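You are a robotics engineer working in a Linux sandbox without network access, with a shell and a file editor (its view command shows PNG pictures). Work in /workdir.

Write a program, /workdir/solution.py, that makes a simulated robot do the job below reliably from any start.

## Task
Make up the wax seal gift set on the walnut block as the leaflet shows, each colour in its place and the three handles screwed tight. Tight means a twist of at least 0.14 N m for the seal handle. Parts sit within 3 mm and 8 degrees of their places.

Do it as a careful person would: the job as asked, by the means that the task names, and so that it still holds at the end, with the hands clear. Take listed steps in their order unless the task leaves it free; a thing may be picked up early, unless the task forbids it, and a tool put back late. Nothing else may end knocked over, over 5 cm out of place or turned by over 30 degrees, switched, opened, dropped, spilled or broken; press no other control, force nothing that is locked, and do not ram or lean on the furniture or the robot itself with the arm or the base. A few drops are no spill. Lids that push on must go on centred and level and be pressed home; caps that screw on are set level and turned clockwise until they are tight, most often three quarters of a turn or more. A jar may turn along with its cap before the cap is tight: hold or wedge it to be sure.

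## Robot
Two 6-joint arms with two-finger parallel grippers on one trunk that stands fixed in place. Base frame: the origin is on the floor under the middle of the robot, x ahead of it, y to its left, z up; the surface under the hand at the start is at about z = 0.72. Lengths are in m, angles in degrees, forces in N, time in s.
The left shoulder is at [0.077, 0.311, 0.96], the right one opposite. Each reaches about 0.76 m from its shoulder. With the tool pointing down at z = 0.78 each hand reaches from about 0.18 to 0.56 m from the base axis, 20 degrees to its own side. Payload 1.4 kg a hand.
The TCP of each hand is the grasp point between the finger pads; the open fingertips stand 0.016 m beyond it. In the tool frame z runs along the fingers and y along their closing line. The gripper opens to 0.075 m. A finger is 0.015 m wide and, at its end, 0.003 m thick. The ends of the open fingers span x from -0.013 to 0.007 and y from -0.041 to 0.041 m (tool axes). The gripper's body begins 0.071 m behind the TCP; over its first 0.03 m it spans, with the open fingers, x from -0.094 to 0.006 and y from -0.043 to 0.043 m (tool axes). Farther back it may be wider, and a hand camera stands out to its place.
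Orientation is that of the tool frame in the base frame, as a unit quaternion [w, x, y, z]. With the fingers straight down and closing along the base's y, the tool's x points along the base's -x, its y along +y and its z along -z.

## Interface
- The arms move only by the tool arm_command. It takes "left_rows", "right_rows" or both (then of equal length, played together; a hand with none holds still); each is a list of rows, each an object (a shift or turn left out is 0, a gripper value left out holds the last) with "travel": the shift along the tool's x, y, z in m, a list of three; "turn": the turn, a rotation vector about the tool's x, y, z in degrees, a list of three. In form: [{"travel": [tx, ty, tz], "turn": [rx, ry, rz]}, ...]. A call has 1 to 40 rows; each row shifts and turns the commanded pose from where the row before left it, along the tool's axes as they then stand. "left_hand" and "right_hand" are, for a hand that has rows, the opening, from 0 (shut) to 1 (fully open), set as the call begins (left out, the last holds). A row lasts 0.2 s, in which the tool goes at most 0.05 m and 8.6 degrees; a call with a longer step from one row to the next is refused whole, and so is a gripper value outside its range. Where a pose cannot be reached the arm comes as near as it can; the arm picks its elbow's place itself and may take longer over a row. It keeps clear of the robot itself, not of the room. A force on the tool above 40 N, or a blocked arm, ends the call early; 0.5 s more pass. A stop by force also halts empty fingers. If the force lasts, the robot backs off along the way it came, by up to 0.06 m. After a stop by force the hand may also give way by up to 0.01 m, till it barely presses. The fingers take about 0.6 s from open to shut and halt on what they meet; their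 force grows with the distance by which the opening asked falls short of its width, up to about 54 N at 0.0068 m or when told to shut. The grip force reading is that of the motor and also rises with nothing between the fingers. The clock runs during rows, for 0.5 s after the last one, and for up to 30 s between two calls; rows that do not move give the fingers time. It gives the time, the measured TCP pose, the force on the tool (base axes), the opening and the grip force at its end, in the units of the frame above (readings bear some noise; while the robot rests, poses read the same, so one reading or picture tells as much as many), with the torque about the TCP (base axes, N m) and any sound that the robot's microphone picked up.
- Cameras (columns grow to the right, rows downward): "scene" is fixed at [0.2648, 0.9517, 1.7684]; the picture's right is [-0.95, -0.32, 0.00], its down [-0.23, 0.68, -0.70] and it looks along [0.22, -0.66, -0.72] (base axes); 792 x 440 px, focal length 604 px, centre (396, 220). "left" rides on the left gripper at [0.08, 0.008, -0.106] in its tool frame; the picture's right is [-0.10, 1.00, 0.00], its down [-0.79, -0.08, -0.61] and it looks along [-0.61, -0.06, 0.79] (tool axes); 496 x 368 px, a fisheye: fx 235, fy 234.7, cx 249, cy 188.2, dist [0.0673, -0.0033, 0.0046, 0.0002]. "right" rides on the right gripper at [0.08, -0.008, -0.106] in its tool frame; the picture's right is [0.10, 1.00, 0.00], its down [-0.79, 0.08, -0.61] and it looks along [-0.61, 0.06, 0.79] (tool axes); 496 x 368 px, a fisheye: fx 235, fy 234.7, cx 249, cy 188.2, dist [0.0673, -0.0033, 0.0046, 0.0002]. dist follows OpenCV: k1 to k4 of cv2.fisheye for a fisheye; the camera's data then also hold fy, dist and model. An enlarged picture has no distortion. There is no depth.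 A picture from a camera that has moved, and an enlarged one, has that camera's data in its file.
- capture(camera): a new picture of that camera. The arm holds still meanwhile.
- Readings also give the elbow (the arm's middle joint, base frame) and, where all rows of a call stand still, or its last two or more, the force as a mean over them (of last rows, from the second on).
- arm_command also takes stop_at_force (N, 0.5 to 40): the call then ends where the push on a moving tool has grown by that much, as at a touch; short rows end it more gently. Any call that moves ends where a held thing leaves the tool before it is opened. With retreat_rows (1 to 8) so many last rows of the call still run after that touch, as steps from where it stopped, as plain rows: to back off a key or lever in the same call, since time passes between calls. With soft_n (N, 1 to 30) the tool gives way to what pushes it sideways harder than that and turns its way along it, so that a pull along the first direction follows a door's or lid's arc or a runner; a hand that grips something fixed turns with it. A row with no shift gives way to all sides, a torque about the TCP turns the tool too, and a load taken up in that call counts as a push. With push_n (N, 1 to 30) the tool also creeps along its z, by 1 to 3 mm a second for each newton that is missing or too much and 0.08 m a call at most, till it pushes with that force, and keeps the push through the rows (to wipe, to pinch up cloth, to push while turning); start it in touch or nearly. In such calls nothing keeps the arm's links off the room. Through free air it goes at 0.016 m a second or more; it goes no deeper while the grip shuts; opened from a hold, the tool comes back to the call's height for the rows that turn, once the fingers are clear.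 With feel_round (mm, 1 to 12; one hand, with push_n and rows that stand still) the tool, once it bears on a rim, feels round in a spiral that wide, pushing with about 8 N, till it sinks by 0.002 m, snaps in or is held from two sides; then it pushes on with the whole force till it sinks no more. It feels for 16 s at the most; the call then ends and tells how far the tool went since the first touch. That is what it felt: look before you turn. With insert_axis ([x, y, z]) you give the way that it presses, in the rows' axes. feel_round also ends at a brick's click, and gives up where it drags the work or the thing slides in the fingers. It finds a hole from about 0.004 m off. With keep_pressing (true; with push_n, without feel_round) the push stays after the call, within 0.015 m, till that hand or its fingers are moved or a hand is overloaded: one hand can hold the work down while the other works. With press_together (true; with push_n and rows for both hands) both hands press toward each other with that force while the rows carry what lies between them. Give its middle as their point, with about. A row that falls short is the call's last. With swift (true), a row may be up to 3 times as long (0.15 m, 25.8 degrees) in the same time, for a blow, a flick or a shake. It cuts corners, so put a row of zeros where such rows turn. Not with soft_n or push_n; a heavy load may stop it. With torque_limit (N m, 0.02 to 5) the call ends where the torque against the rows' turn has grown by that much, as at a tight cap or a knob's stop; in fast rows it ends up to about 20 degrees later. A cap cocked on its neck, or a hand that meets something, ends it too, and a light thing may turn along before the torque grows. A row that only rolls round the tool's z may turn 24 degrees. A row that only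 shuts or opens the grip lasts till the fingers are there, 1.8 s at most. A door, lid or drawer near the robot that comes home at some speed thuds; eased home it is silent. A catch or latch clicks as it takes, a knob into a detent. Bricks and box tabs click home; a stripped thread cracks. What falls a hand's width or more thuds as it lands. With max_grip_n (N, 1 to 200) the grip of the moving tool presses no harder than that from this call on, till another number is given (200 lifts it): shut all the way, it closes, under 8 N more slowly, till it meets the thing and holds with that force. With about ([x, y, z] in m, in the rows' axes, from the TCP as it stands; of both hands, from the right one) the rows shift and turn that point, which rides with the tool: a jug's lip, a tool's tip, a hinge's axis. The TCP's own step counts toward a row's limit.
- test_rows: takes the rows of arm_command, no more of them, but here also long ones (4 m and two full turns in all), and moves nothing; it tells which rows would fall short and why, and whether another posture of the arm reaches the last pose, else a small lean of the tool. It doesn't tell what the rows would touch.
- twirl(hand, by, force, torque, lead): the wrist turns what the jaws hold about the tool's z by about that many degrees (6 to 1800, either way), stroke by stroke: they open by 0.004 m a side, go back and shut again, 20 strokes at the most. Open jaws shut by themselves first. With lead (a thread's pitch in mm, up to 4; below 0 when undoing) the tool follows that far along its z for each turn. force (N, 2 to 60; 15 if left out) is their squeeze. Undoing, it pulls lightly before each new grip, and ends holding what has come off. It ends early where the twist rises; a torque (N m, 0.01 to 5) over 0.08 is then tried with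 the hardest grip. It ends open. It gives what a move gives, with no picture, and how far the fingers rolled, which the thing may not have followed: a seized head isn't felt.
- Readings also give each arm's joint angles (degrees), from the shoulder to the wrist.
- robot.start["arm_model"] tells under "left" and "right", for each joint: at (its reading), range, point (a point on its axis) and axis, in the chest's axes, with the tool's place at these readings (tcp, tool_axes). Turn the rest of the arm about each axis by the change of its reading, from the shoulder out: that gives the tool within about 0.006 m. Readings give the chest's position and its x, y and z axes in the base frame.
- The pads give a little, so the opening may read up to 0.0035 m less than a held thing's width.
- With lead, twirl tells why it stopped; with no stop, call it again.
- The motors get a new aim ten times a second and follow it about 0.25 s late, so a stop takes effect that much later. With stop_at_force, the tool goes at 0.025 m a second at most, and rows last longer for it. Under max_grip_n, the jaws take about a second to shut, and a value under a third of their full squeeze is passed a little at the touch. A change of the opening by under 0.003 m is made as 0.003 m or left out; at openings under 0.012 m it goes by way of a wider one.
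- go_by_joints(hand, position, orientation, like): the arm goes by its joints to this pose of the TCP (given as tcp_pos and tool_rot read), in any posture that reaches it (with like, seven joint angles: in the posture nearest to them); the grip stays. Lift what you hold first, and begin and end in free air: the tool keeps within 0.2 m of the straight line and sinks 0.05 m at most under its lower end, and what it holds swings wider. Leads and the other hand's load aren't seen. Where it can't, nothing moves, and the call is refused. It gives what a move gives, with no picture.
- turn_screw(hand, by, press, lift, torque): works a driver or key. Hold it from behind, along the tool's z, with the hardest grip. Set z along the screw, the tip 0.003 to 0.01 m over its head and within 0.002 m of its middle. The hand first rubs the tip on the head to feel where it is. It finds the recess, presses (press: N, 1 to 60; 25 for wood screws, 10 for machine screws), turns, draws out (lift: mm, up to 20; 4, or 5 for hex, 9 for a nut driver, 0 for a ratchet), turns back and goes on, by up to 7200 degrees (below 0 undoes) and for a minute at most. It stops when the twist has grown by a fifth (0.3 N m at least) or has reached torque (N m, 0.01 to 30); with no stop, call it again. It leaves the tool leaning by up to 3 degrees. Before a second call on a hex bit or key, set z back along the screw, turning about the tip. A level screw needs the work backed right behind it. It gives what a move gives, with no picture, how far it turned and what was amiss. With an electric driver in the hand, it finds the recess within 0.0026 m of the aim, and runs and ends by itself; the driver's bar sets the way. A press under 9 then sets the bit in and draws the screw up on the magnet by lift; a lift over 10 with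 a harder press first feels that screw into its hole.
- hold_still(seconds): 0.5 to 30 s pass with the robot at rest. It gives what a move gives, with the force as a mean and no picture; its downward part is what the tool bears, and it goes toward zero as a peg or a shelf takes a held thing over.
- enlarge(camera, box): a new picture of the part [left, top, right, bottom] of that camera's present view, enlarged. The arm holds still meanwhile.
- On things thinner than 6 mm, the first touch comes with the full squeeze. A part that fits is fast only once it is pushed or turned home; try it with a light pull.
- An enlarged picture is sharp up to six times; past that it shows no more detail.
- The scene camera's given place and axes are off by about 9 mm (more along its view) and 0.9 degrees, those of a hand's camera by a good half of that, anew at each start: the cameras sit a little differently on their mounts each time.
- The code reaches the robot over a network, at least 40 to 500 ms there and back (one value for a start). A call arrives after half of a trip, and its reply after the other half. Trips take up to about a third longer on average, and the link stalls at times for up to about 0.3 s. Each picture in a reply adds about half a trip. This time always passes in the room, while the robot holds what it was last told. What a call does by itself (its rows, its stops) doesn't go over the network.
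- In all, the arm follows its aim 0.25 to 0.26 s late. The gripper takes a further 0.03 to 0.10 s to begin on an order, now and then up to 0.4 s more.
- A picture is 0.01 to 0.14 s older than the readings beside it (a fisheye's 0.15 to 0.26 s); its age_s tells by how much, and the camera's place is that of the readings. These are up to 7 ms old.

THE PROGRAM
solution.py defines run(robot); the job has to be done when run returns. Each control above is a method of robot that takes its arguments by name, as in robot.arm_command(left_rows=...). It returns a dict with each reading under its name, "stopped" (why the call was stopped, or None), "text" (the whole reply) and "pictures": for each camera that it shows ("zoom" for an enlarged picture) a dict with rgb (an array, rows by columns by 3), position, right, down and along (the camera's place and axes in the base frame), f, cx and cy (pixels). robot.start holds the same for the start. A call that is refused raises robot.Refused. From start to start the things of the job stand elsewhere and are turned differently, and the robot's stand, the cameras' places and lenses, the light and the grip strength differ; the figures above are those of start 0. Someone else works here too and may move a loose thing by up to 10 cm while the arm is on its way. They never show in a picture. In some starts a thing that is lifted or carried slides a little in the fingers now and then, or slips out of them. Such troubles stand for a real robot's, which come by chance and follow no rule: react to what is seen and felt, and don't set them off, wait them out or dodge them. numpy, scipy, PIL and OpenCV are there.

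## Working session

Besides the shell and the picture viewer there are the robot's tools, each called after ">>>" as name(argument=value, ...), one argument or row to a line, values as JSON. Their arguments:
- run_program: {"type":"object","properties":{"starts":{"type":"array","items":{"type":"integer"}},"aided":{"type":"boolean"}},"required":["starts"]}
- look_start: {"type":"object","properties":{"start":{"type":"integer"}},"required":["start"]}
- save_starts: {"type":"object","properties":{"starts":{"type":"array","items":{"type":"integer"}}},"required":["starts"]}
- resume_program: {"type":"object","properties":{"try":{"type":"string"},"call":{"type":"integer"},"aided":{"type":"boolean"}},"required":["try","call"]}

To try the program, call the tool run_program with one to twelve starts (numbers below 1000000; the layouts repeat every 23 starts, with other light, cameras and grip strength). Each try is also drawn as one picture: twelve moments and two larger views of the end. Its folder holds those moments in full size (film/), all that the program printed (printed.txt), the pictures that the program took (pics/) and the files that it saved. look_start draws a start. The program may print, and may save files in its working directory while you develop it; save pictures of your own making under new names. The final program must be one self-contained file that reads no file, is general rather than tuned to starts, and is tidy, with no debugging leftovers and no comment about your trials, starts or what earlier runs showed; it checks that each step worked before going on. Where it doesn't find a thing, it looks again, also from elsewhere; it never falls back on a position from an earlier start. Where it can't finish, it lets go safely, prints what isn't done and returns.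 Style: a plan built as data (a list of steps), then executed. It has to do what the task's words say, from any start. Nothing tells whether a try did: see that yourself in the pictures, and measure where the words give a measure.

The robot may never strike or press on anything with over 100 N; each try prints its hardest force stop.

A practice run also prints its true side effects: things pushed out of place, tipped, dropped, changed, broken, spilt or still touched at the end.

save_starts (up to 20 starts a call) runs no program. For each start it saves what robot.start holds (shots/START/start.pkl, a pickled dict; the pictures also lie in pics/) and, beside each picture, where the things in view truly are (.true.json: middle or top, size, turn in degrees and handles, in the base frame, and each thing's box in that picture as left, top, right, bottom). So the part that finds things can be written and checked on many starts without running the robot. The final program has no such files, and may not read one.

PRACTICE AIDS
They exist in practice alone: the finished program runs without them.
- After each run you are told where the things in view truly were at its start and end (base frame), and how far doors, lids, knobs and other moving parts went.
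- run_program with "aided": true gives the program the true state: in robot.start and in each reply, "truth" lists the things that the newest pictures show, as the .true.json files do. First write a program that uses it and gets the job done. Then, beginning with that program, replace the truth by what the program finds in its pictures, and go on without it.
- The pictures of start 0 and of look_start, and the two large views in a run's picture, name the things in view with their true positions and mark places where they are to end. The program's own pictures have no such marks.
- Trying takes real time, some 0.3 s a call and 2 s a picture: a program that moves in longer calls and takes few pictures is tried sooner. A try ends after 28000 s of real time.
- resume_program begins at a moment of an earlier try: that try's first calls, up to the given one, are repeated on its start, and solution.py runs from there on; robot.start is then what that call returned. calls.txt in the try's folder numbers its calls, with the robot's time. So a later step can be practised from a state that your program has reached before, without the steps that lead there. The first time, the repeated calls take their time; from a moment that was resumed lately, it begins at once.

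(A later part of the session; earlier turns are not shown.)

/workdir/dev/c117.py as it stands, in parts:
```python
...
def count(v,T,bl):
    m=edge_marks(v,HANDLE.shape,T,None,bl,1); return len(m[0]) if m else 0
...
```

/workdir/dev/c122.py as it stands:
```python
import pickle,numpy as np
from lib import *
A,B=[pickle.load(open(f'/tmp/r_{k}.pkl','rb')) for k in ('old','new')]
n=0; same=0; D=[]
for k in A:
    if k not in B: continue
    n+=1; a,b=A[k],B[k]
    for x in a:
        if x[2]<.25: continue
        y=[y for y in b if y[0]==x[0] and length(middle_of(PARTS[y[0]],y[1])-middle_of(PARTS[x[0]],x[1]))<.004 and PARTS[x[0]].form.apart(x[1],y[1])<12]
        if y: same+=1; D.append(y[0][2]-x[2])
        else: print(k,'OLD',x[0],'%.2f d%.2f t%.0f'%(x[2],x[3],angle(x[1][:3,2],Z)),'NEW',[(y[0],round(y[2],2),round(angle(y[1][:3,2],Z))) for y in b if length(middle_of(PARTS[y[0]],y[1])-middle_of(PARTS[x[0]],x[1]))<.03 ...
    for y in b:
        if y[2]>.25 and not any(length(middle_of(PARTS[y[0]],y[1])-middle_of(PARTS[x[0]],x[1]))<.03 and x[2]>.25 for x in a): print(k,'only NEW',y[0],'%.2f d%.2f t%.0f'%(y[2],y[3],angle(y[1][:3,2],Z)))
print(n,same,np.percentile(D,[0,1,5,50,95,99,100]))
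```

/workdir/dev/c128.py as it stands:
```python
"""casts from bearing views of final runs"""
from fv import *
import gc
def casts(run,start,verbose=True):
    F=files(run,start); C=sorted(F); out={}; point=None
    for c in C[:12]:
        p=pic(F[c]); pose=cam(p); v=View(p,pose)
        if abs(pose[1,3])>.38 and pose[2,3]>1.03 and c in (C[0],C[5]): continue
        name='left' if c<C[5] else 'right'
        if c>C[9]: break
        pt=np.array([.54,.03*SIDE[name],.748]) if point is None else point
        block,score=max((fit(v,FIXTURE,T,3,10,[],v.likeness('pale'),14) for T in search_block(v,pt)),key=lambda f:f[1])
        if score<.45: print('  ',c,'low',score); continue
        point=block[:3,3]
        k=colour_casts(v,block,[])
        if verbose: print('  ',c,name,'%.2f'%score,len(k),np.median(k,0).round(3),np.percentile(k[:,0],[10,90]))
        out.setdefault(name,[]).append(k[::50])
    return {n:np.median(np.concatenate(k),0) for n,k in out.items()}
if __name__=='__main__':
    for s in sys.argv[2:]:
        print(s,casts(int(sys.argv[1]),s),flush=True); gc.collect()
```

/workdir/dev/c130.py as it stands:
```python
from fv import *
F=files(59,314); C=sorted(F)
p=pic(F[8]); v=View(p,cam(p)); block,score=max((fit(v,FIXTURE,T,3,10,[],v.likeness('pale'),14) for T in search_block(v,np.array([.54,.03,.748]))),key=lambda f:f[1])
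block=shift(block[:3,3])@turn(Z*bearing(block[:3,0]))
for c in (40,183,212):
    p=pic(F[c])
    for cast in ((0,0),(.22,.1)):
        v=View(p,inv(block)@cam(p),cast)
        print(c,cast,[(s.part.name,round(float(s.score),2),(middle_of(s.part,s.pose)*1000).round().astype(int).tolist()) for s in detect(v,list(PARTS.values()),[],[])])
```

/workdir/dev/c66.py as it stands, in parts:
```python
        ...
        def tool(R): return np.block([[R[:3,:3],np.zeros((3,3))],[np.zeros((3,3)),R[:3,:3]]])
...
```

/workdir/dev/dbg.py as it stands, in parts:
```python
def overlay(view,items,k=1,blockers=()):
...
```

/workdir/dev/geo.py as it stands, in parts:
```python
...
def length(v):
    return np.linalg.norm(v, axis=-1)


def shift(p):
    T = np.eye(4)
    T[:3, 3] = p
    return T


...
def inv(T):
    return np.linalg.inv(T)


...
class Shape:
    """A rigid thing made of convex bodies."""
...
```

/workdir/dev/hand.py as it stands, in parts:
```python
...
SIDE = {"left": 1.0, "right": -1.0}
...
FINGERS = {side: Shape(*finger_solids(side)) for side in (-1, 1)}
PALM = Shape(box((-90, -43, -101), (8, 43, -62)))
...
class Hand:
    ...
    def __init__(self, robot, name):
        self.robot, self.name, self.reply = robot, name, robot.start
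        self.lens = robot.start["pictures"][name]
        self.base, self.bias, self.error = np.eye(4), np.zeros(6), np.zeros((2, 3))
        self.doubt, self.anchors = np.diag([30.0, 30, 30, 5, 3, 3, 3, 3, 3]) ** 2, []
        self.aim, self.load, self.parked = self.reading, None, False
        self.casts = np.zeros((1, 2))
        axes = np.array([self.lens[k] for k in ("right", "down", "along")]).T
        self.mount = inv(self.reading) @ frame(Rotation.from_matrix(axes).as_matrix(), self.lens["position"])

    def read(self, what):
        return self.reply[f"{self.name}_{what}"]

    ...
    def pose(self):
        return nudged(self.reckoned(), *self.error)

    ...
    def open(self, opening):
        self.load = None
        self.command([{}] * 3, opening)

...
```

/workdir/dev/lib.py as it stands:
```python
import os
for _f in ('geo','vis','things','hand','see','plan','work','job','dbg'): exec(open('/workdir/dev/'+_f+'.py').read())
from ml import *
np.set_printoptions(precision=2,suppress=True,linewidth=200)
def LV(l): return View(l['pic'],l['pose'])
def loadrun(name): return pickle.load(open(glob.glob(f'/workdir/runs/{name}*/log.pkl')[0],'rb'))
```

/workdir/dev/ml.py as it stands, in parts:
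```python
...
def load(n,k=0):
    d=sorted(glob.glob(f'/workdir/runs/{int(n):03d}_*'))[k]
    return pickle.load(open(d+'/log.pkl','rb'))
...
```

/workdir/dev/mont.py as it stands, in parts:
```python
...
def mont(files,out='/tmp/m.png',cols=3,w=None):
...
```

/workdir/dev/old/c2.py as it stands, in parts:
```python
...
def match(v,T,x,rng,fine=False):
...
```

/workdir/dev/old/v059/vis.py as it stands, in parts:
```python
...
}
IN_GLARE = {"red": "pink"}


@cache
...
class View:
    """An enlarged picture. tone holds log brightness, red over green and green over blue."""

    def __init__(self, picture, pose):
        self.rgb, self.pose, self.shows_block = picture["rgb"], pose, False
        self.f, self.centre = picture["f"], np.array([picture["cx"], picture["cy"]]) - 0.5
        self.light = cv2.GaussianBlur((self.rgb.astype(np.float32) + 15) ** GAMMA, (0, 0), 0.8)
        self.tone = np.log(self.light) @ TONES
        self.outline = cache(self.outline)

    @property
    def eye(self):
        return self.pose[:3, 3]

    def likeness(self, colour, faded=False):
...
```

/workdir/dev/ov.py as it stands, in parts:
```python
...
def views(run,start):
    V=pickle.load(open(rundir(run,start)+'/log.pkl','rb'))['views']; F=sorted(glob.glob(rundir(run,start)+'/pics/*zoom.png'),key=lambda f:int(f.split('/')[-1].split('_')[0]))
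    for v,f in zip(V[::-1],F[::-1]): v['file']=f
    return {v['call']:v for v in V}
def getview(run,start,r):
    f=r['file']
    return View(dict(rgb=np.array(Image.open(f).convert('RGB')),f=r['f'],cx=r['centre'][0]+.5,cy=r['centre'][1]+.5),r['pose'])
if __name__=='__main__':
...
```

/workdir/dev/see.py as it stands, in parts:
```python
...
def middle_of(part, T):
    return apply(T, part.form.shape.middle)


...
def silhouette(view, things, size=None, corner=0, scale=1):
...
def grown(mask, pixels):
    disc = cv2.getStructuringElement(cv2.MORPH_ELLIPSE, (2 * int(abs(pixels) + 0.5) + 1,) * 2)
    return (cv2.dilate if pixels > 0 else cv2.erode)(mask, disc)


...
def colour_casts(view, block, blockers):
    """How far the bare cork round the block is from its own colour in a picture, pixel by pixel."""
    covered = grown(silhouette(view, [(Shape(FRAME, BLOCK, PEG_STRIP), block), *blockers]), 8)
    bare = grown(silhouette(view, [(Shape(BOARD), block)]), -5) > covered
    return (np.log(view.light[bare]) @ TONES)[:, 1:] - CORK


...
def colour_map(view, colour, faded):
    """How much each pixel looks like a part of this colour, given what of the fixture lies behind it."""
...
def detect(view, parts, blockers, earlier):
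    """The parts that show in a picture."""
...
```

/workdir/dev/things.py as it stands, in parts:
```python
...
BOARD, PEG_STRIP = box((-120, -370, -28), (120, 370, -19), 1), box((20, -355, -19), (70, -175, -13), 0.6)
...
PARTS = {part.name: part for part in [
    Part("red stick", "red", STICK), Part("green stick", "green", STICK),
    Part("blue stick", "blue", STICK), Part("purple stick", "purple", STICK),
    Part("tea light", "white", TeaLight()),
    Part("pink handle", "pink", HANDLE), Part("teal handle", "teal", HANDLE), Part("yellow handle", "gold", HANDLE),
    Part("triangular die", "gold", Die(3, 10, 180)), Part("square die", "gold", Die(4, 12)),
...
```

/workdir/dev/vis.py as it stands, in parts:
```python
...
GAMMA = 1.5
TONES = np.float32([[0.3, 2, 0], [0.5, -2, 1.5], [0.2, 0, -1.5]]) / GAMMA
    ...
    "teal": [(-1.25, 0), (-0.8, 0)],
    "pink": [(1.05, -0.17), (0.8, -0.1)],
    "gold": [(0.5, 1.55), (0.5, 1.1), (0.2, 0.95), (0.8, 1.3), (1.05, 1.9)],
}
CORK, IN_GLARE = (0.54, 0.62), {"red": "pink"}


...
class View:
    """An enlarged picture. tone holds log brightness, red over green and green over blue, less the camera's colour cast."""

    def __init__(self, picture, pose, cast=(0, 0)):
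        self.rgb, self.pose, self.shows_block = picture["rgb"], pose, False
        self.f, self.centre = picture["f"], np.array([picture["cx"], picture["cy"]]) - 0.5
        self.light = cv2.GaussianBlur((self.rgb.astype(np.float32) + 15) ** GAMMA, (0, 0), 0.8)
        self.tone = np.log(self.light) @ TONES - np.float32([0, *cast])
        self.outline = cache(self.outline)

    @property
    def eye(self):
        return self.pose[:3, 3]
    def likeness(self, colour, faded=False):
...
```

View /tmp/l.png

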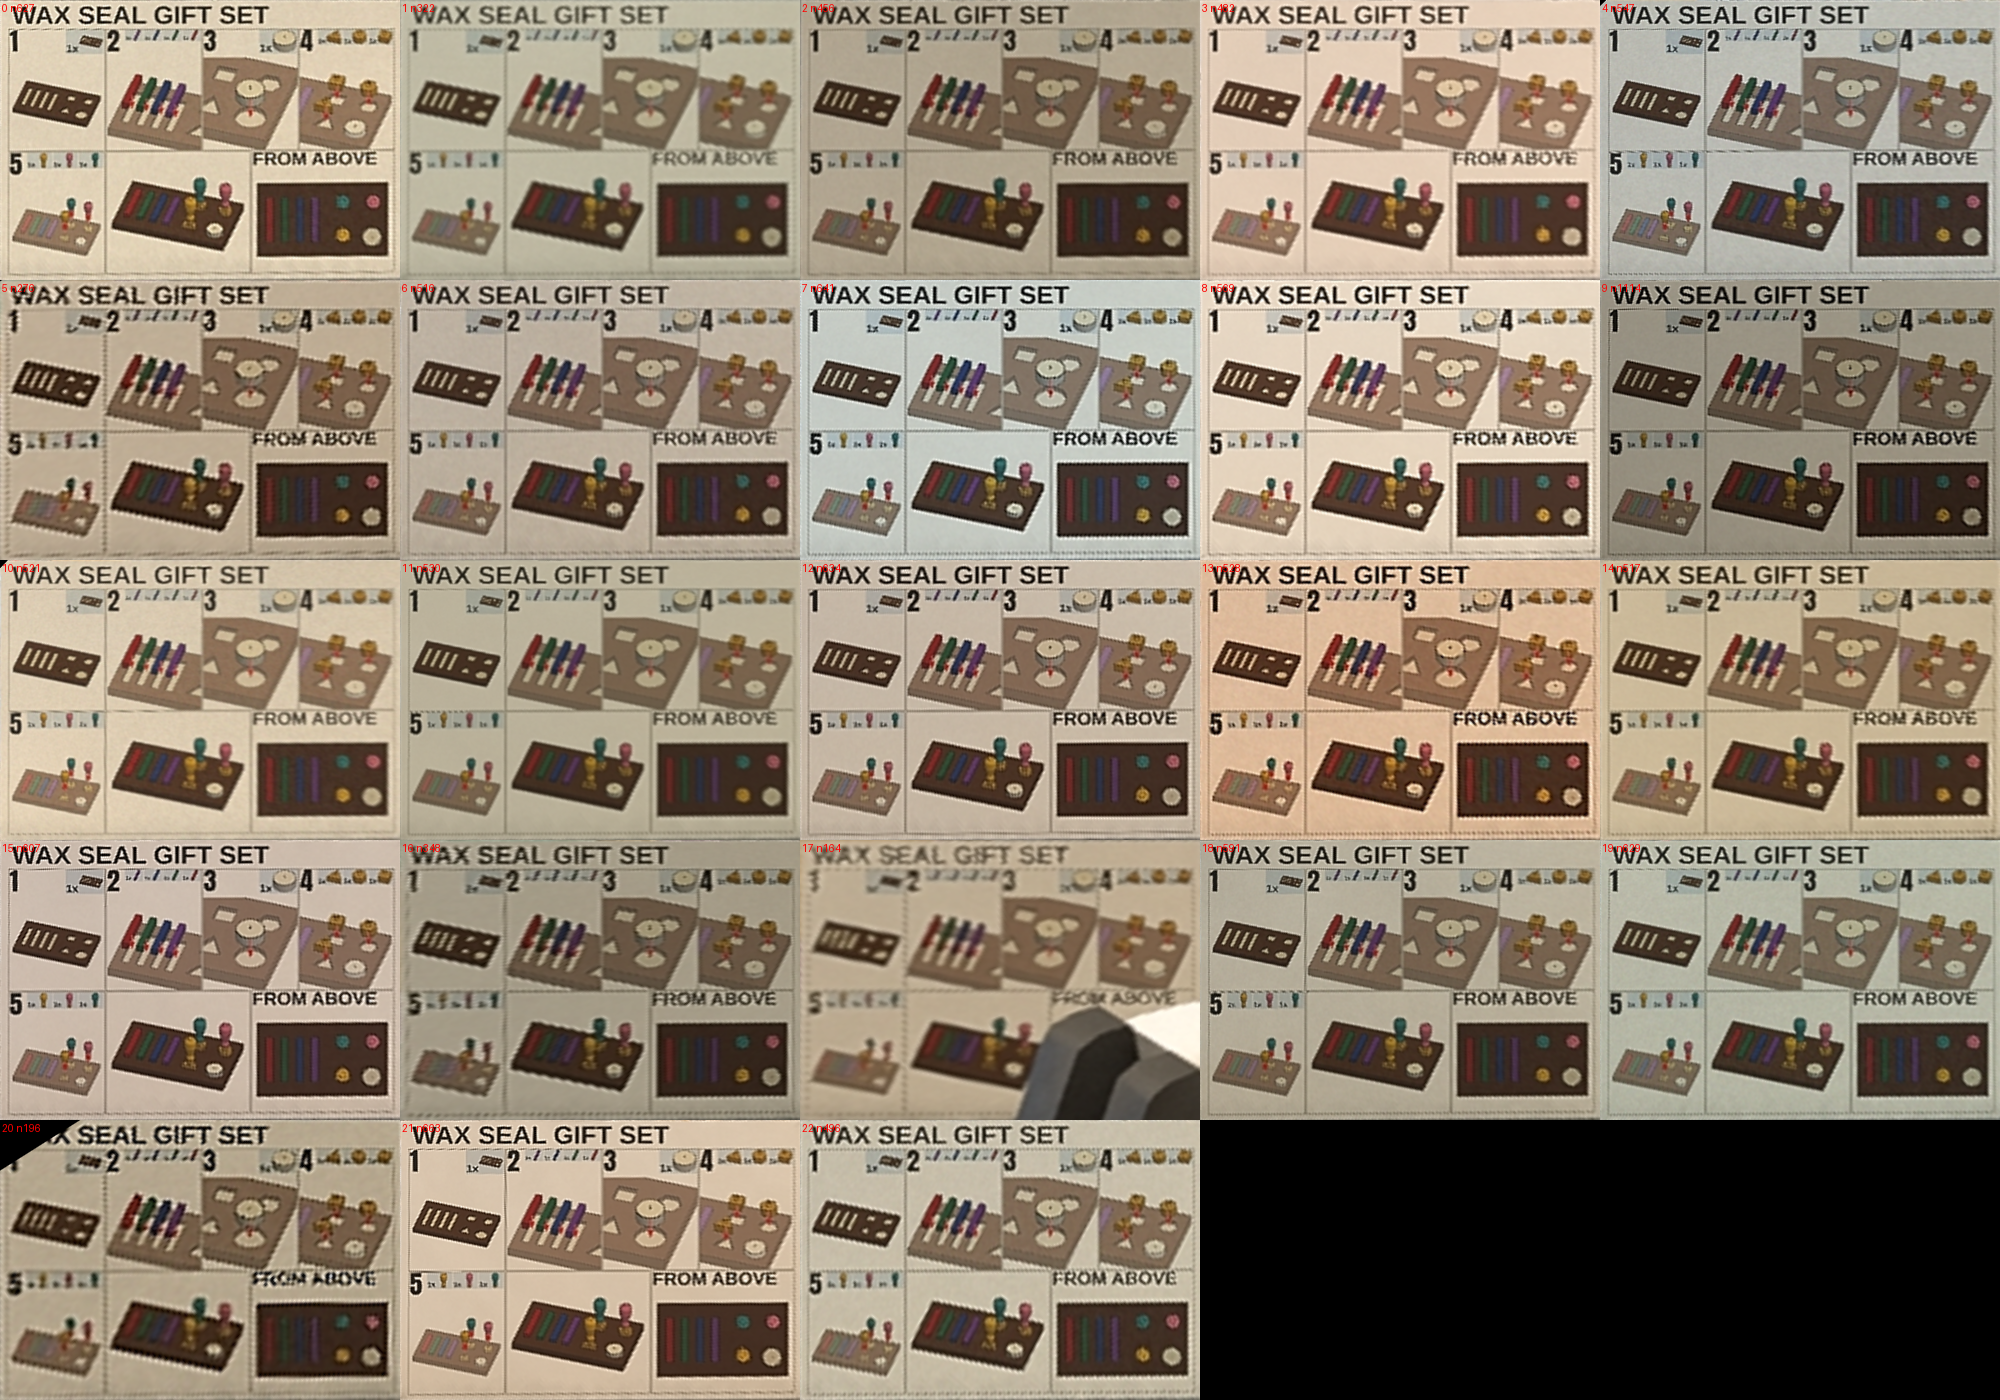

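```bash
cd /workdir/dev; while pgrep -f c129.py >/dev/null && [ $SECONDS -lt 560 ]; do sleep 5; done; tail -n1 /tmp/o0.txt /tmp/o1.txt
```

```text
==> /tmp/o0.txt <==
47 229 155

==> /tmp/o1.txt <==
48 228 168
```

```bash
cd /workdir/dev; cat > c132.py <<'E'
"""c132.py OUT usecast: detect on recorded search views of cameras with a strong cast"""
import sys,gc,re
from ov import *
out,use=sys.argv[1],int(sys.argv[2])
R={}
for runs,f in (((38,39,40,41,42),'/tmp/t1.pkl'),((44,45,46,47),'/tmp/t2.pkl')):
 K=pickle.load(open(f,'rb'))
 for run in runs:
  for d in sorted(glob.glob('/workdir/runs/%03d_start*'%run)):
    if not os.path.exists(d+'/log.pkl'): continue
    start=d.split('start')[-1]
    cast={h:np.median(K[start,h]['cork'],0)[1:]-CORK for h in SIDE if 'cork' in K.get((start,h),{})}
    cast={h:c for h,c in cast.items() if length(c)>.115}
    if not cast: continue
    V=views(run,start)
    calls=[int(l.split()[0]) for l in open(d+'/trace.txt') if re.match(r'\s*\d+\s+\d+\s+see',l)]
    for c in calls:
        if c not in V or V[c]['hand'] not in cast or 'file' not in V[c]: continue
        r=V[c]
        v=getview(0,0,r); tool=v.pose@inv(r['mount']); placed=r.get('placed',{})
        if use: v.tone=v.tone-np.float32([0,*cast[r['hand']]])
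        B=[(FINGERS[s],tool@shift(s*Y*r['width']/2)) for s in (-1,1)]+[(PALM,tool)]+[(PARTS[n].form.shape,T) for n,T in placed.items()]
        R[run,start,c]=[(s.part.name,s.pose,float(s.score),float(s.distance)) for s in detect(v,[p for p in PARTS.values() if p.name not in placed],B,[])]
        del v; gc.collect()
    pickle.dump(R,open(out,'wb')); print(run,start,cast,len(R),flush=True)
E
OMP_NUM_THREADS=1 timeout 560 python3 c132.py /tmp/r_old.pkl 0 >/tmp/o0.txt 2>&1 & OMP_NUM_THREADS=1 timeout 560 python3 c132.py /tmp/r_new.pkl 1 >/tmp/o1.txt 2>&1; wait; cat /tmp/o1.txt;  OMP_NUM_THREADS=1 python3 c122.py
```

```text
39 106 {'right': array([-0.1 , -0.09])} 14
39 108 {'left': array([-0.09, -0.13])} 78
39 111 {'left': array([-0.06, -0.11])} 99
39 113 {'left': array([0.15, 0.12])} 124
39 94 {'left': array([0.12, 0.07])48 23840 103 {'left': 50 228 377
50 230 394
50 239 409
50 240 429
50 242 441
50 245 450
50 247 457
50 256 472
50 260 485
0.12])} 221
40 90 {'left': array([0.12, 0.05])} 234
44 113 {'left': array([0.15, 0.12])} 244
44 131 {'right': array([0.17, 0.11])} 256
(47, '220', 142) OLD blue stick 0.73 d0.17 t0 NEW [('blue stick', 0.65, 7)]
(47, '221', 51) OLD triangular die 0.42 d0.52 t38 NEW [('yellow handle', 0.34, 84)]
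(47, '222', 325) only NEW teal handle 0.34 d0.35 t107
(47, '223', 49) only NEW hexagonal die 0.33 d0.53 t90
(47, '223', 69) OLD blue stick 0.25 d0.26 t1 NEW [('blue stick', 0.32, 3)]
(47, '223', 72) OLD blue stick 0.49 d0.25 t95 NEW [('blue stick', 0.7, 0)]
(47, '223', 159) OLD blue stick 0.59 d0.20 t1 NEW [('blue stick', 0.45, 14)]
(47, '223', 232) OLD triangular die 0.38 d0.24 t1 NEW [('triangular die', 0.17, 19)]
(47, '223', 232) OLD square die 0.36 d0.37 t1 NEW [('tea light', 0.19, 17), ('hexagonal die', 0.23, 42)]
(47, '224', 45) OLD blue stick 0.59 d0.30 t3 NEW [('blue stick', 0.67, 4)]
(47, '224', 54) only NEW green stick 0.37 d0.34 t18
(47, '225', 63) only NEW triangular die 0.29 d0.29 t5
(47, '225', 72) OLD green stick 0.30 d0.21 t42 NEW [('green stick', 0.25, 46)]
(47, '226', 109) OLD purple stick 0.54 d0.20 t0 NEW [('purple stick', 0.75, 0)]
(47, '227', 54) OLD square die 0.36 d0.49 t39 NEW [('yellow handle', 0.58, 73)]
(47, '227', 57) only NEW square die 0.25 d0.52 t40
(47, '228', 48) only NEW blue stick 0.26 d0.51 t1
(47, '228', 51) OLD square die 0.43 d0.47 t22 NEW [('square die', 0.31, 45)]
(47, '228', 56) OLD square die 0.28 d0.44 t47 NEW [('triangular die', 0.32, 49)]
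(47, '228', 161) OLD purple stick 0.55 d0.17 t86 NEW [('purple stick', 0.76, 15)]
(48, '228', 50) OLD hexagonal die 0.27 d0.47 t26 NEW [('square die', 0.25, 22)]
(48, '228', 57) OLD square die 0.29 d0.44 t45 NEW [('triangular die', 0.29, 41)]
(48, '228', 159) OLD purple stick 0.71 d0.20 t7 NEW [('purple stick', 0.64, 86)]
(48, '228', 162) OLD purple stick 0.55 d0.18 t86 NEW [('purple stick', 0.76, 15)]
(48, '228', 297) OLD triangular die 0.25 d0.11 t96 NEW [('triangular die', 0.21, 24)]
(48, '230', 126) OLD blue stick 0.51 d0.20 t2 NEW [('blue stick', 0.6, 89)]
(48, '230', 255) OLD pink handle 0.35 d0.23 t105 NEW [('pink handle', 0.39, 87)]
(48, '230', 552) OLD pink handle 0.29 d0.20 t109 NEW [('pink handle', 0.6, 97)]
(48, '233', 48) OLD square die 0.44 d0.53 t41 NEW [('yellow handle', 0.48, 107)]
(48, '237', 56) OLD triangular die 0.31 d0.52 t19 NEW [('triangular die', 0.27, 17)]
(48, '237', 126) OLD green stick 0.67 d0.18 t1 NEW [('green stick', 0.6, 3)]
(48, '237', 154) OLD blue stick 0.60 d0.15 t14 NEW [('blue stick', 0.23, 8)]
(48, '237', 154) only NEW blue stick 0.48 d0.12 t10
(48, '237', 288) only NEW yellow handle 0.64 d0.22 t82
(48, '238', 194) OLD hexagonal die 0.28 d0.25 t44 NEW [('triangular die', 0.36, 43)]
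(50, '214', 354) OLD teal handle 0.45 d0.28 t82 NEW [('teal handle', 0.5, 104)]
(50, '230', 129) OLD blue stick 0.52 d0.20 t2 NEW [('blue stick', 0.61, 90)]
(50, '230', 555) OLD pink handle 0.28 d0.23 t82 NEW []
(50, '230', 555) only NEW pink handle 0.60 d0.19 t97
(50, '239', 44) OLD purple stick 0.58 d0.29 t8 NEW [('purple stick', 0.36, 87)]
(50, '240', 51) only NEW triangular die 0.25 d0.44 t45
(50, '240', 267) OLD teal handle 0.64 d0.30 t83 NEW [('teal handle', 0.51, 85)]
(50, '242', 39) only NEW purple stick 0.31 d0.50 t5
(50, '242', 48) OLD yellow handle 0.35 d0.52 t110 NEW [('yellow handle', 0.44, 104)]
(50, '256', 309) OLD yellow handle 0.35 d0.28 t84 NEW [('yellow handle', 0.45, 94)]
485 810 [-0.31 -0.08 -0.03  0.    0.04  0.09  0.33]
```

```bash
cd /workdir/dev; cat > c134.py <<'E'
from ov import *
K=pickle.load(open('/tmp/t1.pkl','rb')); K2=pickle.load(open('/tmp/t2.pkl','rb'))
A,B=[pickle.load(open(f'/tmp/s_{k}.pkl','rb')) for k in ('old','new')]
ims=[]
for run,start,c,col in ((39,'108',100,'green'),(46,'218',859,'red'),(44,'131',301,'gold'),(47,'223',232,'gold')):
    r=views(run,start)[c]; cast=np.median((K if run<43 else K2)[start,r['hand']]['cork'],0)[1:]-CORK
    for R,k in ((A,0*cast),(B,cast)):
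        v=getview(0,0,r); v.tone=v.tone-np.float32([0,*k])
        ims.append(overlay(v,[(PARTS[n].form.shape,T,(255,0,255)) for n,T,q,d in R[run,start,c]]))
        ims.append(np.uint8(np.dstack([colour_map(v,col,False),colour_map(v,col,True),colour_map(v,col,True)])*255))
        print(run,start,c,k,[(n,round(q,2)) for n,T,q,d in R[run,start,c]])
mont(ims,cols=4,w=440)
E
OMP_NUM_THREADS=1 python3 c134.py
```

```text
39 108 100 [-0. -0.] [('green stick', 0.57)]
39 108 100 [-0.09 -0.13] []
46 218 859 [-0. -0.] [('red stick', 0.67), ('teal handle', 0.77)]
46 218 859 [-0.14 -0.04] [('teal handle', 0.86)]
44 131 301 [0. 0.] [('square die', 0.6)]
44 131 301 [0.17 0.11] [('triangular die', 0.33)]
47 223 232 [0. 0.] [('purple stick', 0.58), ('tea light', 0.81), ('tea light', 0.22), ('tea light', 0.17), ('tea light', 0.16), ('tea light', 0.18), ('tea light', 0.18), ('triangular die', 0.38), ('square die', 0.36)]
47 223 232 [0.13 0.05] [('purple stick', 0.58), ('tea light', 0.81), ('tea light', 0.22), ('tea light', 0.19), ('tea light', 0.16), ('tea light', 0.17), ('tea light', 0.18), ('tea light', 0.24), ('triangular die', 0.17), ('hexagonal die', 0.23)]
```

View /tmp/m.png

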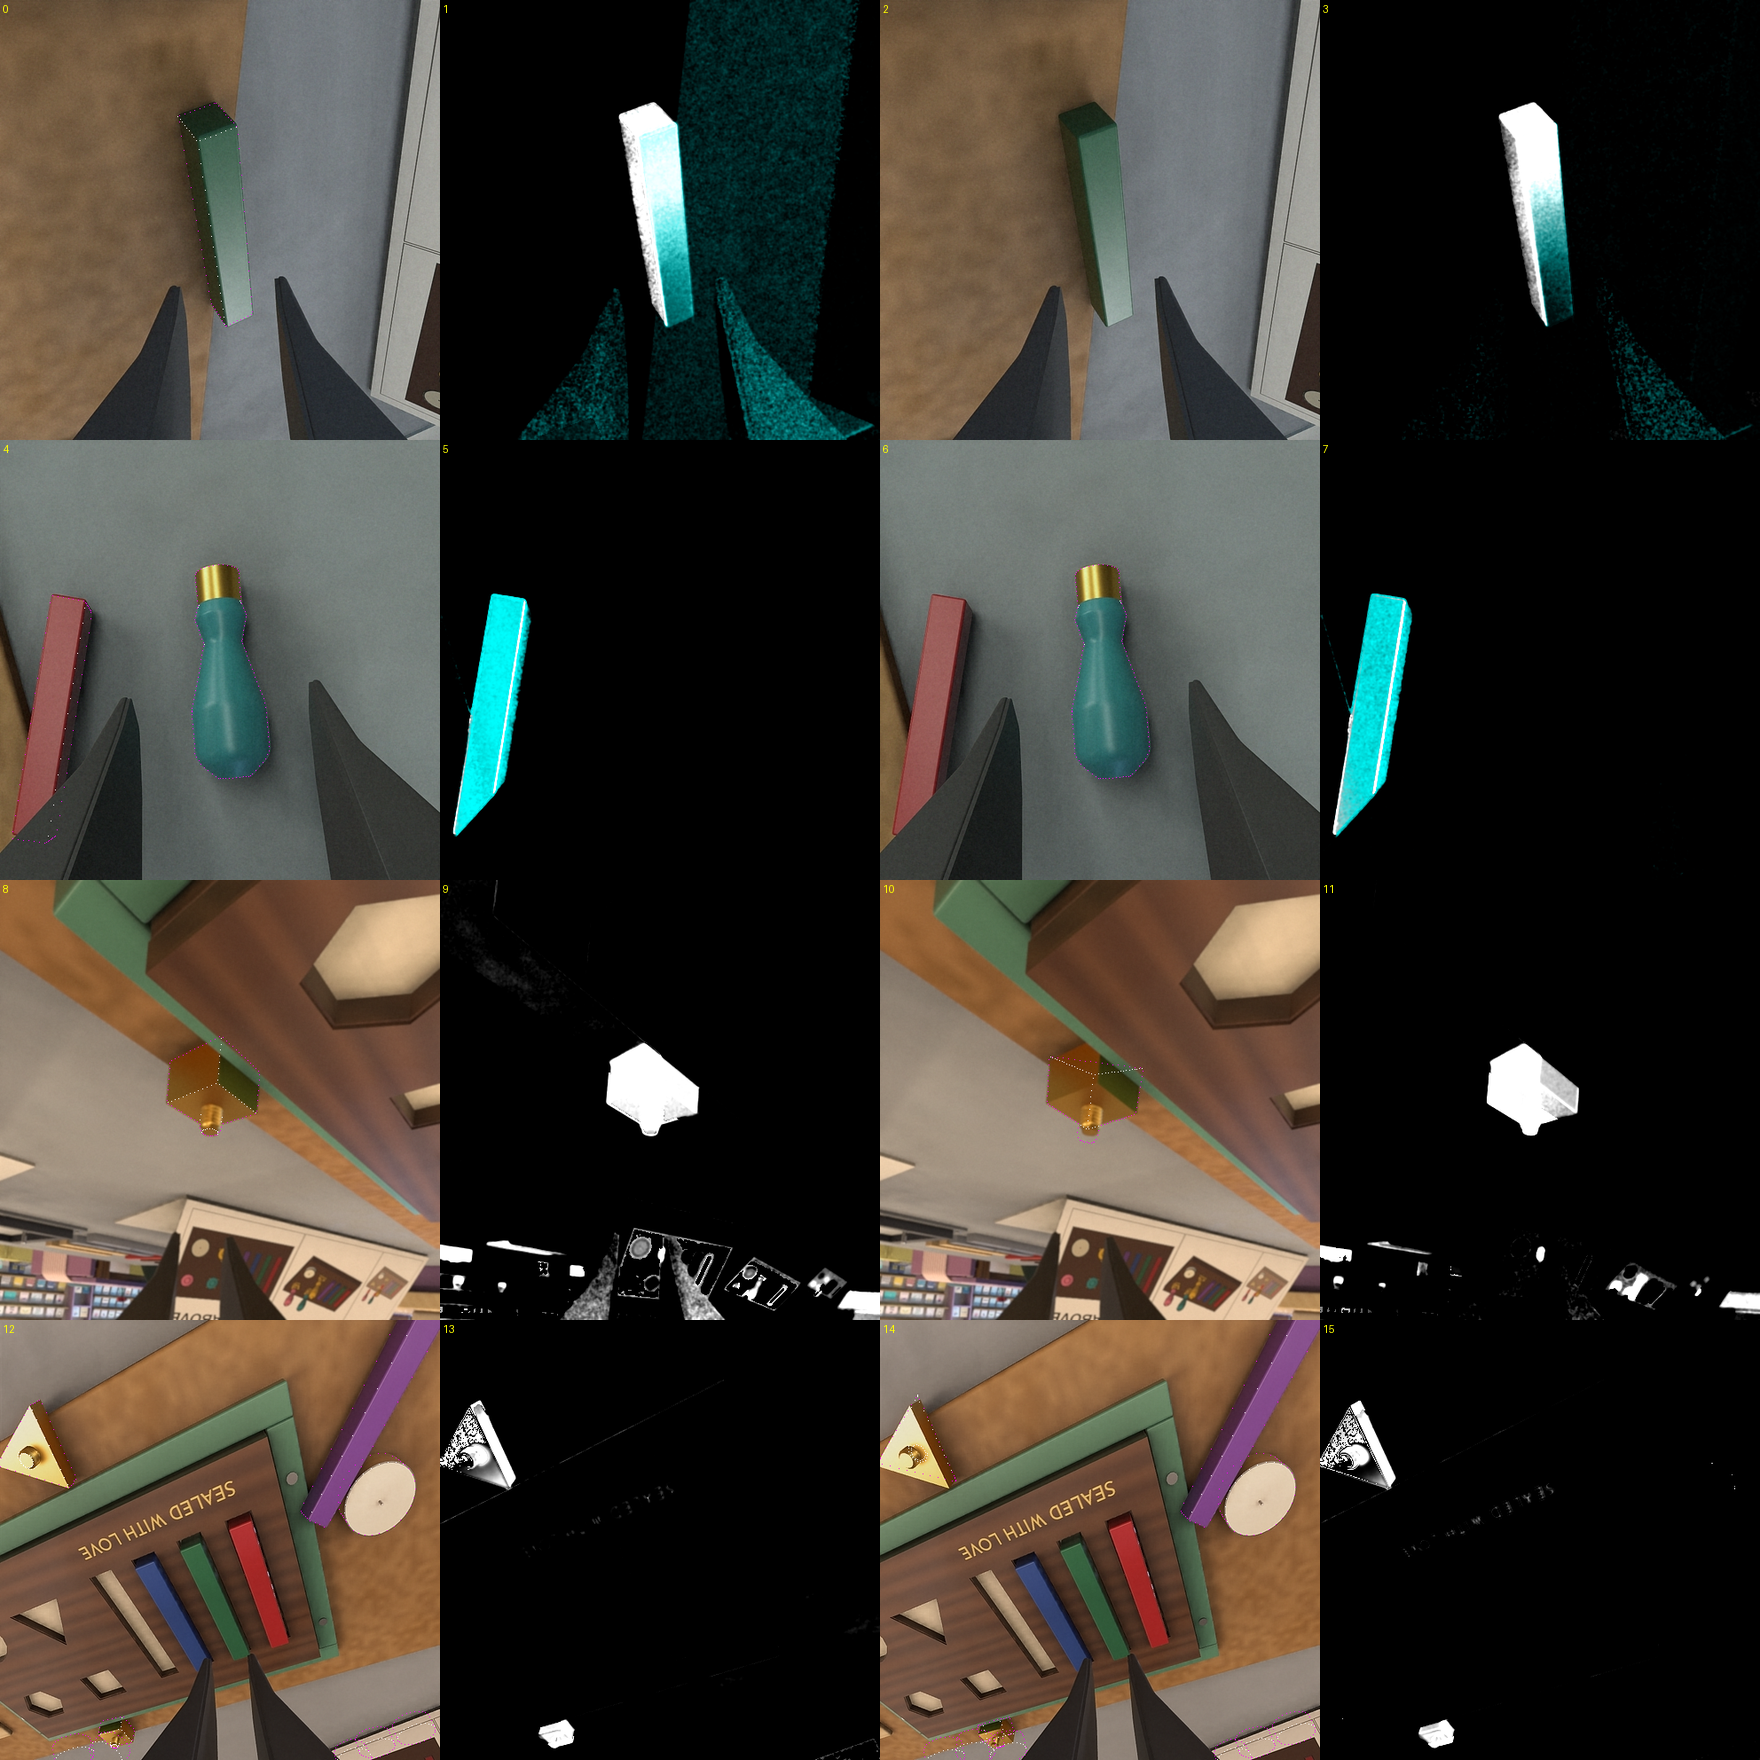

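```bash
cd /workdir/dev; python3 - <<'E'
def sub(f,a,b):
    s=open(f).read(); assert s.count(a)==1,(f,a,s.count(a)); open(f,'w').write(s.replace(a,b))
sub('vis.py','''CORK, IN_GLARE = (0.54, 0.62), {"red": "pink"}
''','''IN_GLARE = {"red": "pink"}
CORK = np.array([1.5, 1, 0.538])
''')
sub('vis.py','''    """An enlarged picture. tone holds log brightness, red over green and green over blue, less the camera's colour cast."""

    def __init__(self, picture, pose, cast=(0, 0)):
''','''    """An enlarged picture. tone holds log brightness, red over green and green over blue.

    The camera's colour cast is taken out of it in such a way that highlights stay white."""

    def __init__(self, picture, pose, cast=np.ones(3)):
''')
sub('vis.py','''        self.tone = np.log(self.light) @ TONES - np.float32([0, *cast])
''','''        balanced = np.minimum(self.light * np.float32(cast.max() / cast), (255 + 15) ** GAMMA)
        self.tone = np.dstack([np.log(self.light) @ TONES[:, 0], np.log(balanced) @ TONES[:, 1:]])
''')
sub('see.py','''    """How far the bare cork round the block is from its own colour in a picture, pixel by pixel."""''','''    """How much red, green and blue the bare cork round the block has in a picture for its own colour, pixel by pixel."""''')
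sub('see.py','''    bare = grown(silhouette(view, [(Shape(BOARD), block)]), -5) > covered
    return (np.log(view.light[bare]) @ TONES)[:, 1:] - CORK
''','''    bare = view.light[grown(silhouette(view, [(Shape(BOARD), block)]), -5) > covered]
    return bare / bare[:, 1:2] / CORK
''')
sub('hand.py','np.zeros((1, 2))','np.ones((1, 3))')
sub('ov.py','def getview(run,start,r):','def gains(t): return np.exp([(t[0]-.54)*.75,0,-(t[1]-.62)])\ndef getview(run,start,r,cast=np.ones(3)):')
sub('ov.py',"r['centre'][1]+.5),r['pose'])","r['centre'][1]+.5),r['pose'],cast)")
E
cat > c135.py <<'E'
"""c135.py OUT part: detect with the balance on the views of /tmp/s_old.pkl and /tmp/r_old.pkl"""
import sys,gc
from ov import *
K1,K2=[pickle.load(open(f'/tmp/t{i}.pkl','rb')) for i in (1,2)]
keys=list(pickle.load(open(f'/tmp/{sys.argv[1]}_old.pkl','rb'))); R={}; last=None
for run,start,c in keys:
    if last!=(run,start): V=None; gc.collect(); V=views(run,start); last=run,start
    r=V[c]; v=getview(0,0,r,gains(np.median((K1 if run<43 else K2)[start,r['hand']]['cork'],0)[1:])); tool=v.pose@inv(r['mount']); placed=r.get('placed',{})
    B=[(FINGERS[s],tool@shift(s*Y*r['width']/2)) for s in (-1,1)]+[(PALM,tool)]+[(PARTS[n].form.shape,T) for n,T in placed.items()]
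    R[run,start,c]=[(s.part.name,s.pose,float(s.score),float(s.distance)) for s in detect(v,[p for p in PARTS.values() if p.name not in placed],B,[])]
    del v; gc.collect()
pickle.dump(R,open(f'/tmp/{sys.argv[1]}_bal.pkl','wb'))
E
cat > c136.py <<'E'
from ov import *
K2=pickle.load(open('/tmp/t2.pkl','rb')); A=pickle.load(open('/tmp/s_old.pkl','rb'))
r=views(46,'218')[859]; v=getview(0,0,r,gains(np.median(K2['218',r['hand']]['cork'],0)[1:]))
n,T,q,d=A[46,'218',859][0]; m=(grown(silhouette(v,[(PARTS[n].form.shape,T)]),-3)>0)&(v.likeness('red',True)>.6)
print(v.tone.dtype,v.tone.shape,np.percentile(v.tone[m],[10,50,90],axis=0),[np.median(v.likeness(c)[m]) for c in('red','pink')])
E
OMP_NUM_THREADS=1 python3 c136.py; sed -i 's/for cast in ((0,0),(.22,.1))/for cast in (np.ones(3),gains((.76,.72)))/' c130.py;  OMP_NUM_THREADS=1 python3 c130.py; OMP_NUM_THREADS=1 python3 c128.py 59 314
```

```text
float32 (496, 496, 3) [[4.02 0.73 0.03]
 [4.78 1.05 0.09]
 [4.82 1.29 0.1 ]] [np.float32(0.0), np.float32(0.5061062)]
40 [1. 1. 1.] [('red stick', 0.53, [83, 251, -9])]
40 [1.18 1.   0.9 ] [('red stick', 0.53, [81, 250, -10]), ('tea light', 0.76, [43, 372, -10]), ('square die', 0.15, [-20, 381, -15]), ('triangular die', 0.17, [10, 382, -12])]
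183 [1. 1. 1.] []
183 [1.18 1.   0.9 ] [('tea light', 0.76, [42, 371, -10])]
212 [1. 1. 1.] []
212 [1.18 1.   0.9 ] [('tea light', 0.77, [42, 372, -10]), ('tea light', 0.24, [263, 170, -20]), ('triangular die', 0.15, [-26, 386, -15])]
   8 left 0.74 39317 [1.19 1.   0.89] [1.17 1.21]
   11 left 0.74 49346 [1.19 1.   0.9 ] [1.16 1.23]
   14 left 0.66 41182 [1.18 1.   0.91] [1.14 1.29]
   18 left 0.72 29468 [1.17 1.   0.92] [1.15 1.21]
   25 right 0.60 81878 [1.09 1.   0.93] [1.07 1.12]
   29 right 0.64 31509 [1.07 1.   0.97] [0.98 1.1 ]
   32 right 0.76 35042 [1.07 1.   1.  ] [1.03 1.11]
   37 right 0.75 69987 [1.2  1.   0.88] [1.18 1.39]
314 {'left': array([1.18, 1.  , 0.9 ]), 'right': array([1.1 , 1.  , 0.93])}
```

```bash
cd /workdir/dev; sed -i 's/"pink": \[(1.05, -0.17), (0.8, -0.1)\],/"pink": [(1.05, -0.17), (0.8, -0.1), (1.1, 0)],/' vis.py; grep -n '"pink":' vis.py
cat > c137.py <<'E'
import pickle,numpy as np,collections
from lib import *
D=collections.defaultdict(list); lost=[]; won=[]
for k0 in 'sr':
  A,B=[pickle.load(open(f'/tmp/{k0}_{k}.pkl','rb')) for k in ('old','bal')]
  for k in A:
    if k not in B: continue
    near=lambda x,L:[y for y in L if length(middle_of(PARTS[y[0]],y[1])-middle_of(PARTS[x[0]],x[1]))<.03]
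    for x in A[k]:
        if x[2]<.3 or x[3]>.3: continue
        y=max([y[2] for y in near(x,B[k]) if y[0]==x[0]],default=0); D[x[0]].append(y-x[2])
        if y<x[2]-.17: lost.append((k,x[0],round(x[2],2),round(y,2)))
    for y in B[k]:
        if y[2]<.3 or y[3]>.3: continue
        x=max([x[2] for x in near(y,A[k]) if y[0]==x[0]],default=0)
        if x<.3: D[y[0]].append(y[2]-x)
        if x<y[2]-.17: won.append((k,y[0],round(x,2),round(y[2],2)))
for n,d in D.items(): print('%-15s'%n,len(d),'mean %.3f'%np.mean(d),np.percentile(d,[0,5,50,95,100]))
print('lost',len(lost),*lost,sep='\n  '); print('won',len(won),*won,sep='\n  ')
E
OMP_NUM_THREADS=1 timeout 570 python3 c135.py s >/tmp/s0.txt 2>&1 & OMP_NUM_THREADS=1 timeout 570 python3 c135.py r >/tmp/s1.txt 2>&1; wait; cat /tmp/s0.txt /tmp/s1.txt; OMP_NUM_THREADS=1 python3 c137.py
```

```text
16:    "pink": [(1.05, -0.17), (0.8, -0.1), (1.1, 0)],
square die      44 mean -0.018 [-0.6  -0.05 -0.    0.03  0.33]
pink handle     64 mean 0.034 [-0.04 -0.03 -0.    0.13  0.6 ]
teal handle     55 mean 0.021 [-0.11 -0.03  0.01  0.12  0.31]
hexagonal die   42 mean -0.012 [-0.43 -0.04 -0.    0.02  0.07]
triangular die  55 mean 0.023 [-0.21 -0.06  0.    0.31  0.35]
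yellow handle   64 mean 0.028 [-0.32 -0.02  0.    0.3   0.43]
tea light       175 mean 0.002 [-0.11 -0.01  0.    0.02  0.12]
red stick       77 mean 0.002 [-0.19 -0.07 -0.    0.07  0.17]
blue stick      118 mean 0.031 [-0.37 -0.07  0.01  0.21  0.48]
green stick     148 mean 0.005 [-0.57 -0.1   0.    0.16  0.41]
purple stick    101 mean 0.027 [-0.22 -0.06  0.01  0.21  0.45]
lost
  14
  ((39, '106', 279), 'yellow handle', 0.32, 0)
  ((39, '108', 100), 'green stick', 0.57, 0)
  ((39, '108', 223), 'green stick', 0.36, 0)
  ((39, '108', 314), 'green stick', 0.43, 0)
  ((39, '108', 456), 'square die', 0.44, 0.16)
  ((40, '103', 149), 'blue stick', 0.65, 0.39)
  ((44, '131', 301), 'square die', 0.6, 0)
  ((46, '218', 583), 'hexagonal die', 0.43, 0)
  ((47, '221', 71), 'red stick', 0.77, 0.58)
  ((47, '223', 232), 'triangular die', 0.38, 0.17)
  ((47, '223', 232), 'triangular die', 0.38, 0.17)
  ((48, '237', 154), 'blue stick', 0.6, 0.23)
  ((50, '239', 44), 'purple stick', 0.58, 0.36)
  ((50, '247', 159), 'purple stick', 0.85, 0.65)
won
  42
  ((39, '108', 73), 'blue stick', 0.53, 0.75)
  ((39, '108', 114), 'blue stick', 0.19, 0.39)
  ((39, '108', 122), 'green stick', 0.41, 0.59)
  ((39, '108', 140), 'green stick', 0.4, 0.58)
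  ((39, '108', 170), 'green stick', 0.31, 0.58)
  ((39, '108', 256), 'green stick', 0.39, 0.56)
  ((39, '108', 276), 'green stick', 0.28, 0.58)
  ((39, '108', 308), 'green stick', 0.38, 0.56)
  ((39, '108', 314), 'green stick', 0, 0.41)
  ((39, '108', 332), 'blue stick', 0.43, 0.79)
  ((39, '108', 456), 'triangular die', 0, 0.31)
  ((39, '111', 109), 'purple stick', 0.58, 0.77)
  ((39, '111', 167), 'purple stick', 0.59, 0.79)
  ((39, '111', 233), 'square die', 0, 0.33)
  ((39, '113', 123), 'blue stick', 0.57, 0.77)
  ((39, '113', 126), 'blue stick', 0.6, 0.79)
  ((39, '113', 160), 'purple stick', 0.55, 0.9)
  ((39, '113', 734), 'yellow handle', 0, 0.34)
  ((39, '94', 139), 'blue stick', 0.42, 0.68)
  ((40, '103', 229), 'purple stick', 0.49, 0.7)
  ((40, '108', 106), 'blue stick', 0.26, 0.52)
  ((40, '108', 135), 'purple stick', 0, 0.45)
  ((40, '108', 162), 'blue stick', 0.49, 0.68)
  ((40, '108', 276), 'triangular die', 0, 0.31)
  ((40, '113', 150), 'blue stick', 0.58, 0.78)
  ((44, '113', 125), 'blue stick', 0.55, 0.76)
  ((44, '131', 301), 'triangular die', 0, 0.33)
  ((44, '131', 607), 'yellow handle', 0.23, 0.58)
  ((46, '217', 488), 'teal handle', 0.34, 0.54)
  ((46, '218', 583), 'yellow handle', 0, 0.43)
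  ((47, '223', 72), 'blue stick', 0.49, 0.7)
  ((47, '223', 72), 'blue stick', 0.49, 0.7)
  ((47, '226', 109), 'purple stick', 0.54, 0.75)
  ((47, '228', 161), 'purple stick', 0.55, 0.76)
  ((48, '228', 162), 'purple stick', 0.55, 0.76)
  ((48, '230', 552), 'pink handle', 0.29, 0.6)
  ((48, '237', 154), 'blue stick', 0, 0.48)
  ((48, '237', 288), 'yellow handle', 0.21, 0.64)
  ((48, '238', 194), 'triangular die', 0, 0.35)
  ((50, '230', 213), 'purple stick', 0.54, 0.88)
  ((50, '230', 555), 'pink handle', 0, 0.6)
  ((50, '245', 342), 'teal handle', 0.31, 0.62)
```

```bash
cd /workdir/dev; python3 - <<'E'
def sub(f,a,b):
    s=open(f).read(); assert s.count(a)==1,(f,a,s.count(a)); open(f,'w').write(s.replace(a,b))
sub('see.py','''    """How much red, green and blue the bare cork round the block has in a picture for its own colour, pixel by pixel."""''','''    """The gains of red, green and blue that each pixel of bare cork round the block speaks for."""''')
sub('vis.py','''IN_GLARE = {"red": "pink"}
CORK = np.array([1.5, 1, 0.538])
''','''IN_GLARE = {"red": "pink"}

# The light of the cork board in red, green and blue, as a camera without a colour cast shows it.
CORK = np.array([1.5, 1, 0.538])
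''')
E
python3 build.py final; mkdir -p old/v060; cp geo.py vis.py things.py hand.py see.py plan.py work.py job.py old/v060/; cp ../solution.py old/final060.py; diff old/final059.py ../solution.py; python3 -m pyflakes ../solution.py 2>&1 | head; ls ../runs | sed 's/.*start//' | sort -n | uniq | tail -20 | tr '\n' ' '
```

```text
226c226
<     "pink": [(1.05, -0.17), (0.8, -0.1)],
---
>     "pink": [(1.05, -0.17), (0.8, -0.1), (1.1, 0)],
230a231,233
> # The light of the cork board in red, green and blue, as a camera without a colour cast shows it.
> CORK = np.array([1.5, 1, 0.538])
> 
252c255,257
<     """An enlarged picture. tone holds log brightness, red over green and green over blue."""
---
>     """An enlarged picture. tone holds log brightness, red over green and green over blue.
> 
>     The camera's colour cast is taken out of it in such a way that highlights stay white."""
254c259
<     def __init__(self, picture, pose):
---
>     def __init__(self, picture, pose, cast=np.ones(3)):
258c263,264
<         self.tone = np.log(self.light) @ TONES
---
>         balanced = np.minimum(self.light * np.float32(cast.max() / cast), (255 + 15) ** GAMMA)
>         self.tone = np.dstack([np.log(self.light) @ TONES[:, 0], np.log(balanced) @ TONES[:, 1:]])
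716a723
>         self.casts = np.ones((1, 3))
881c888
<         return View(picture, self.pose @ self.mount)
---
>         return View(picture, self.pose @ self.mount, np.median(self.casts, 0))
967a975,981
> def colour_casts(view, block, blockers):
>     """The gains of red, green and blue that each pixel of bare cork round the block speaks for."""
>     covered = grown(silhouette(view, [(Shape(FRAME, BLOCK, PEG_STRIP), block), *blockers]), 8)
>     bare = view.light[grown(silhouette(view, [(Shape(BOARD), block)]), -5) > covered]
>     return bare / bare[:, 1:2] / CORK
> 
> 
1545c1559
<         """Searches a picture for the whole block, and tells whether the hand has learnt from it."""
---
>         """Searches a picture for the whole block. From it a hand learns where it is, and its camera's colour cast."""
1552a1567
>                 hand.casts = np.r_[hand.casts, colour_casts(view, block, hand.gripper())[::50]]
1557,1558d1571
<                 return True
<         return False
python3.13: No module named pyflakes
286 287 288 289 290 300 302 303 304 305 306 307 308 309 310 311 312 313 314 315 
```

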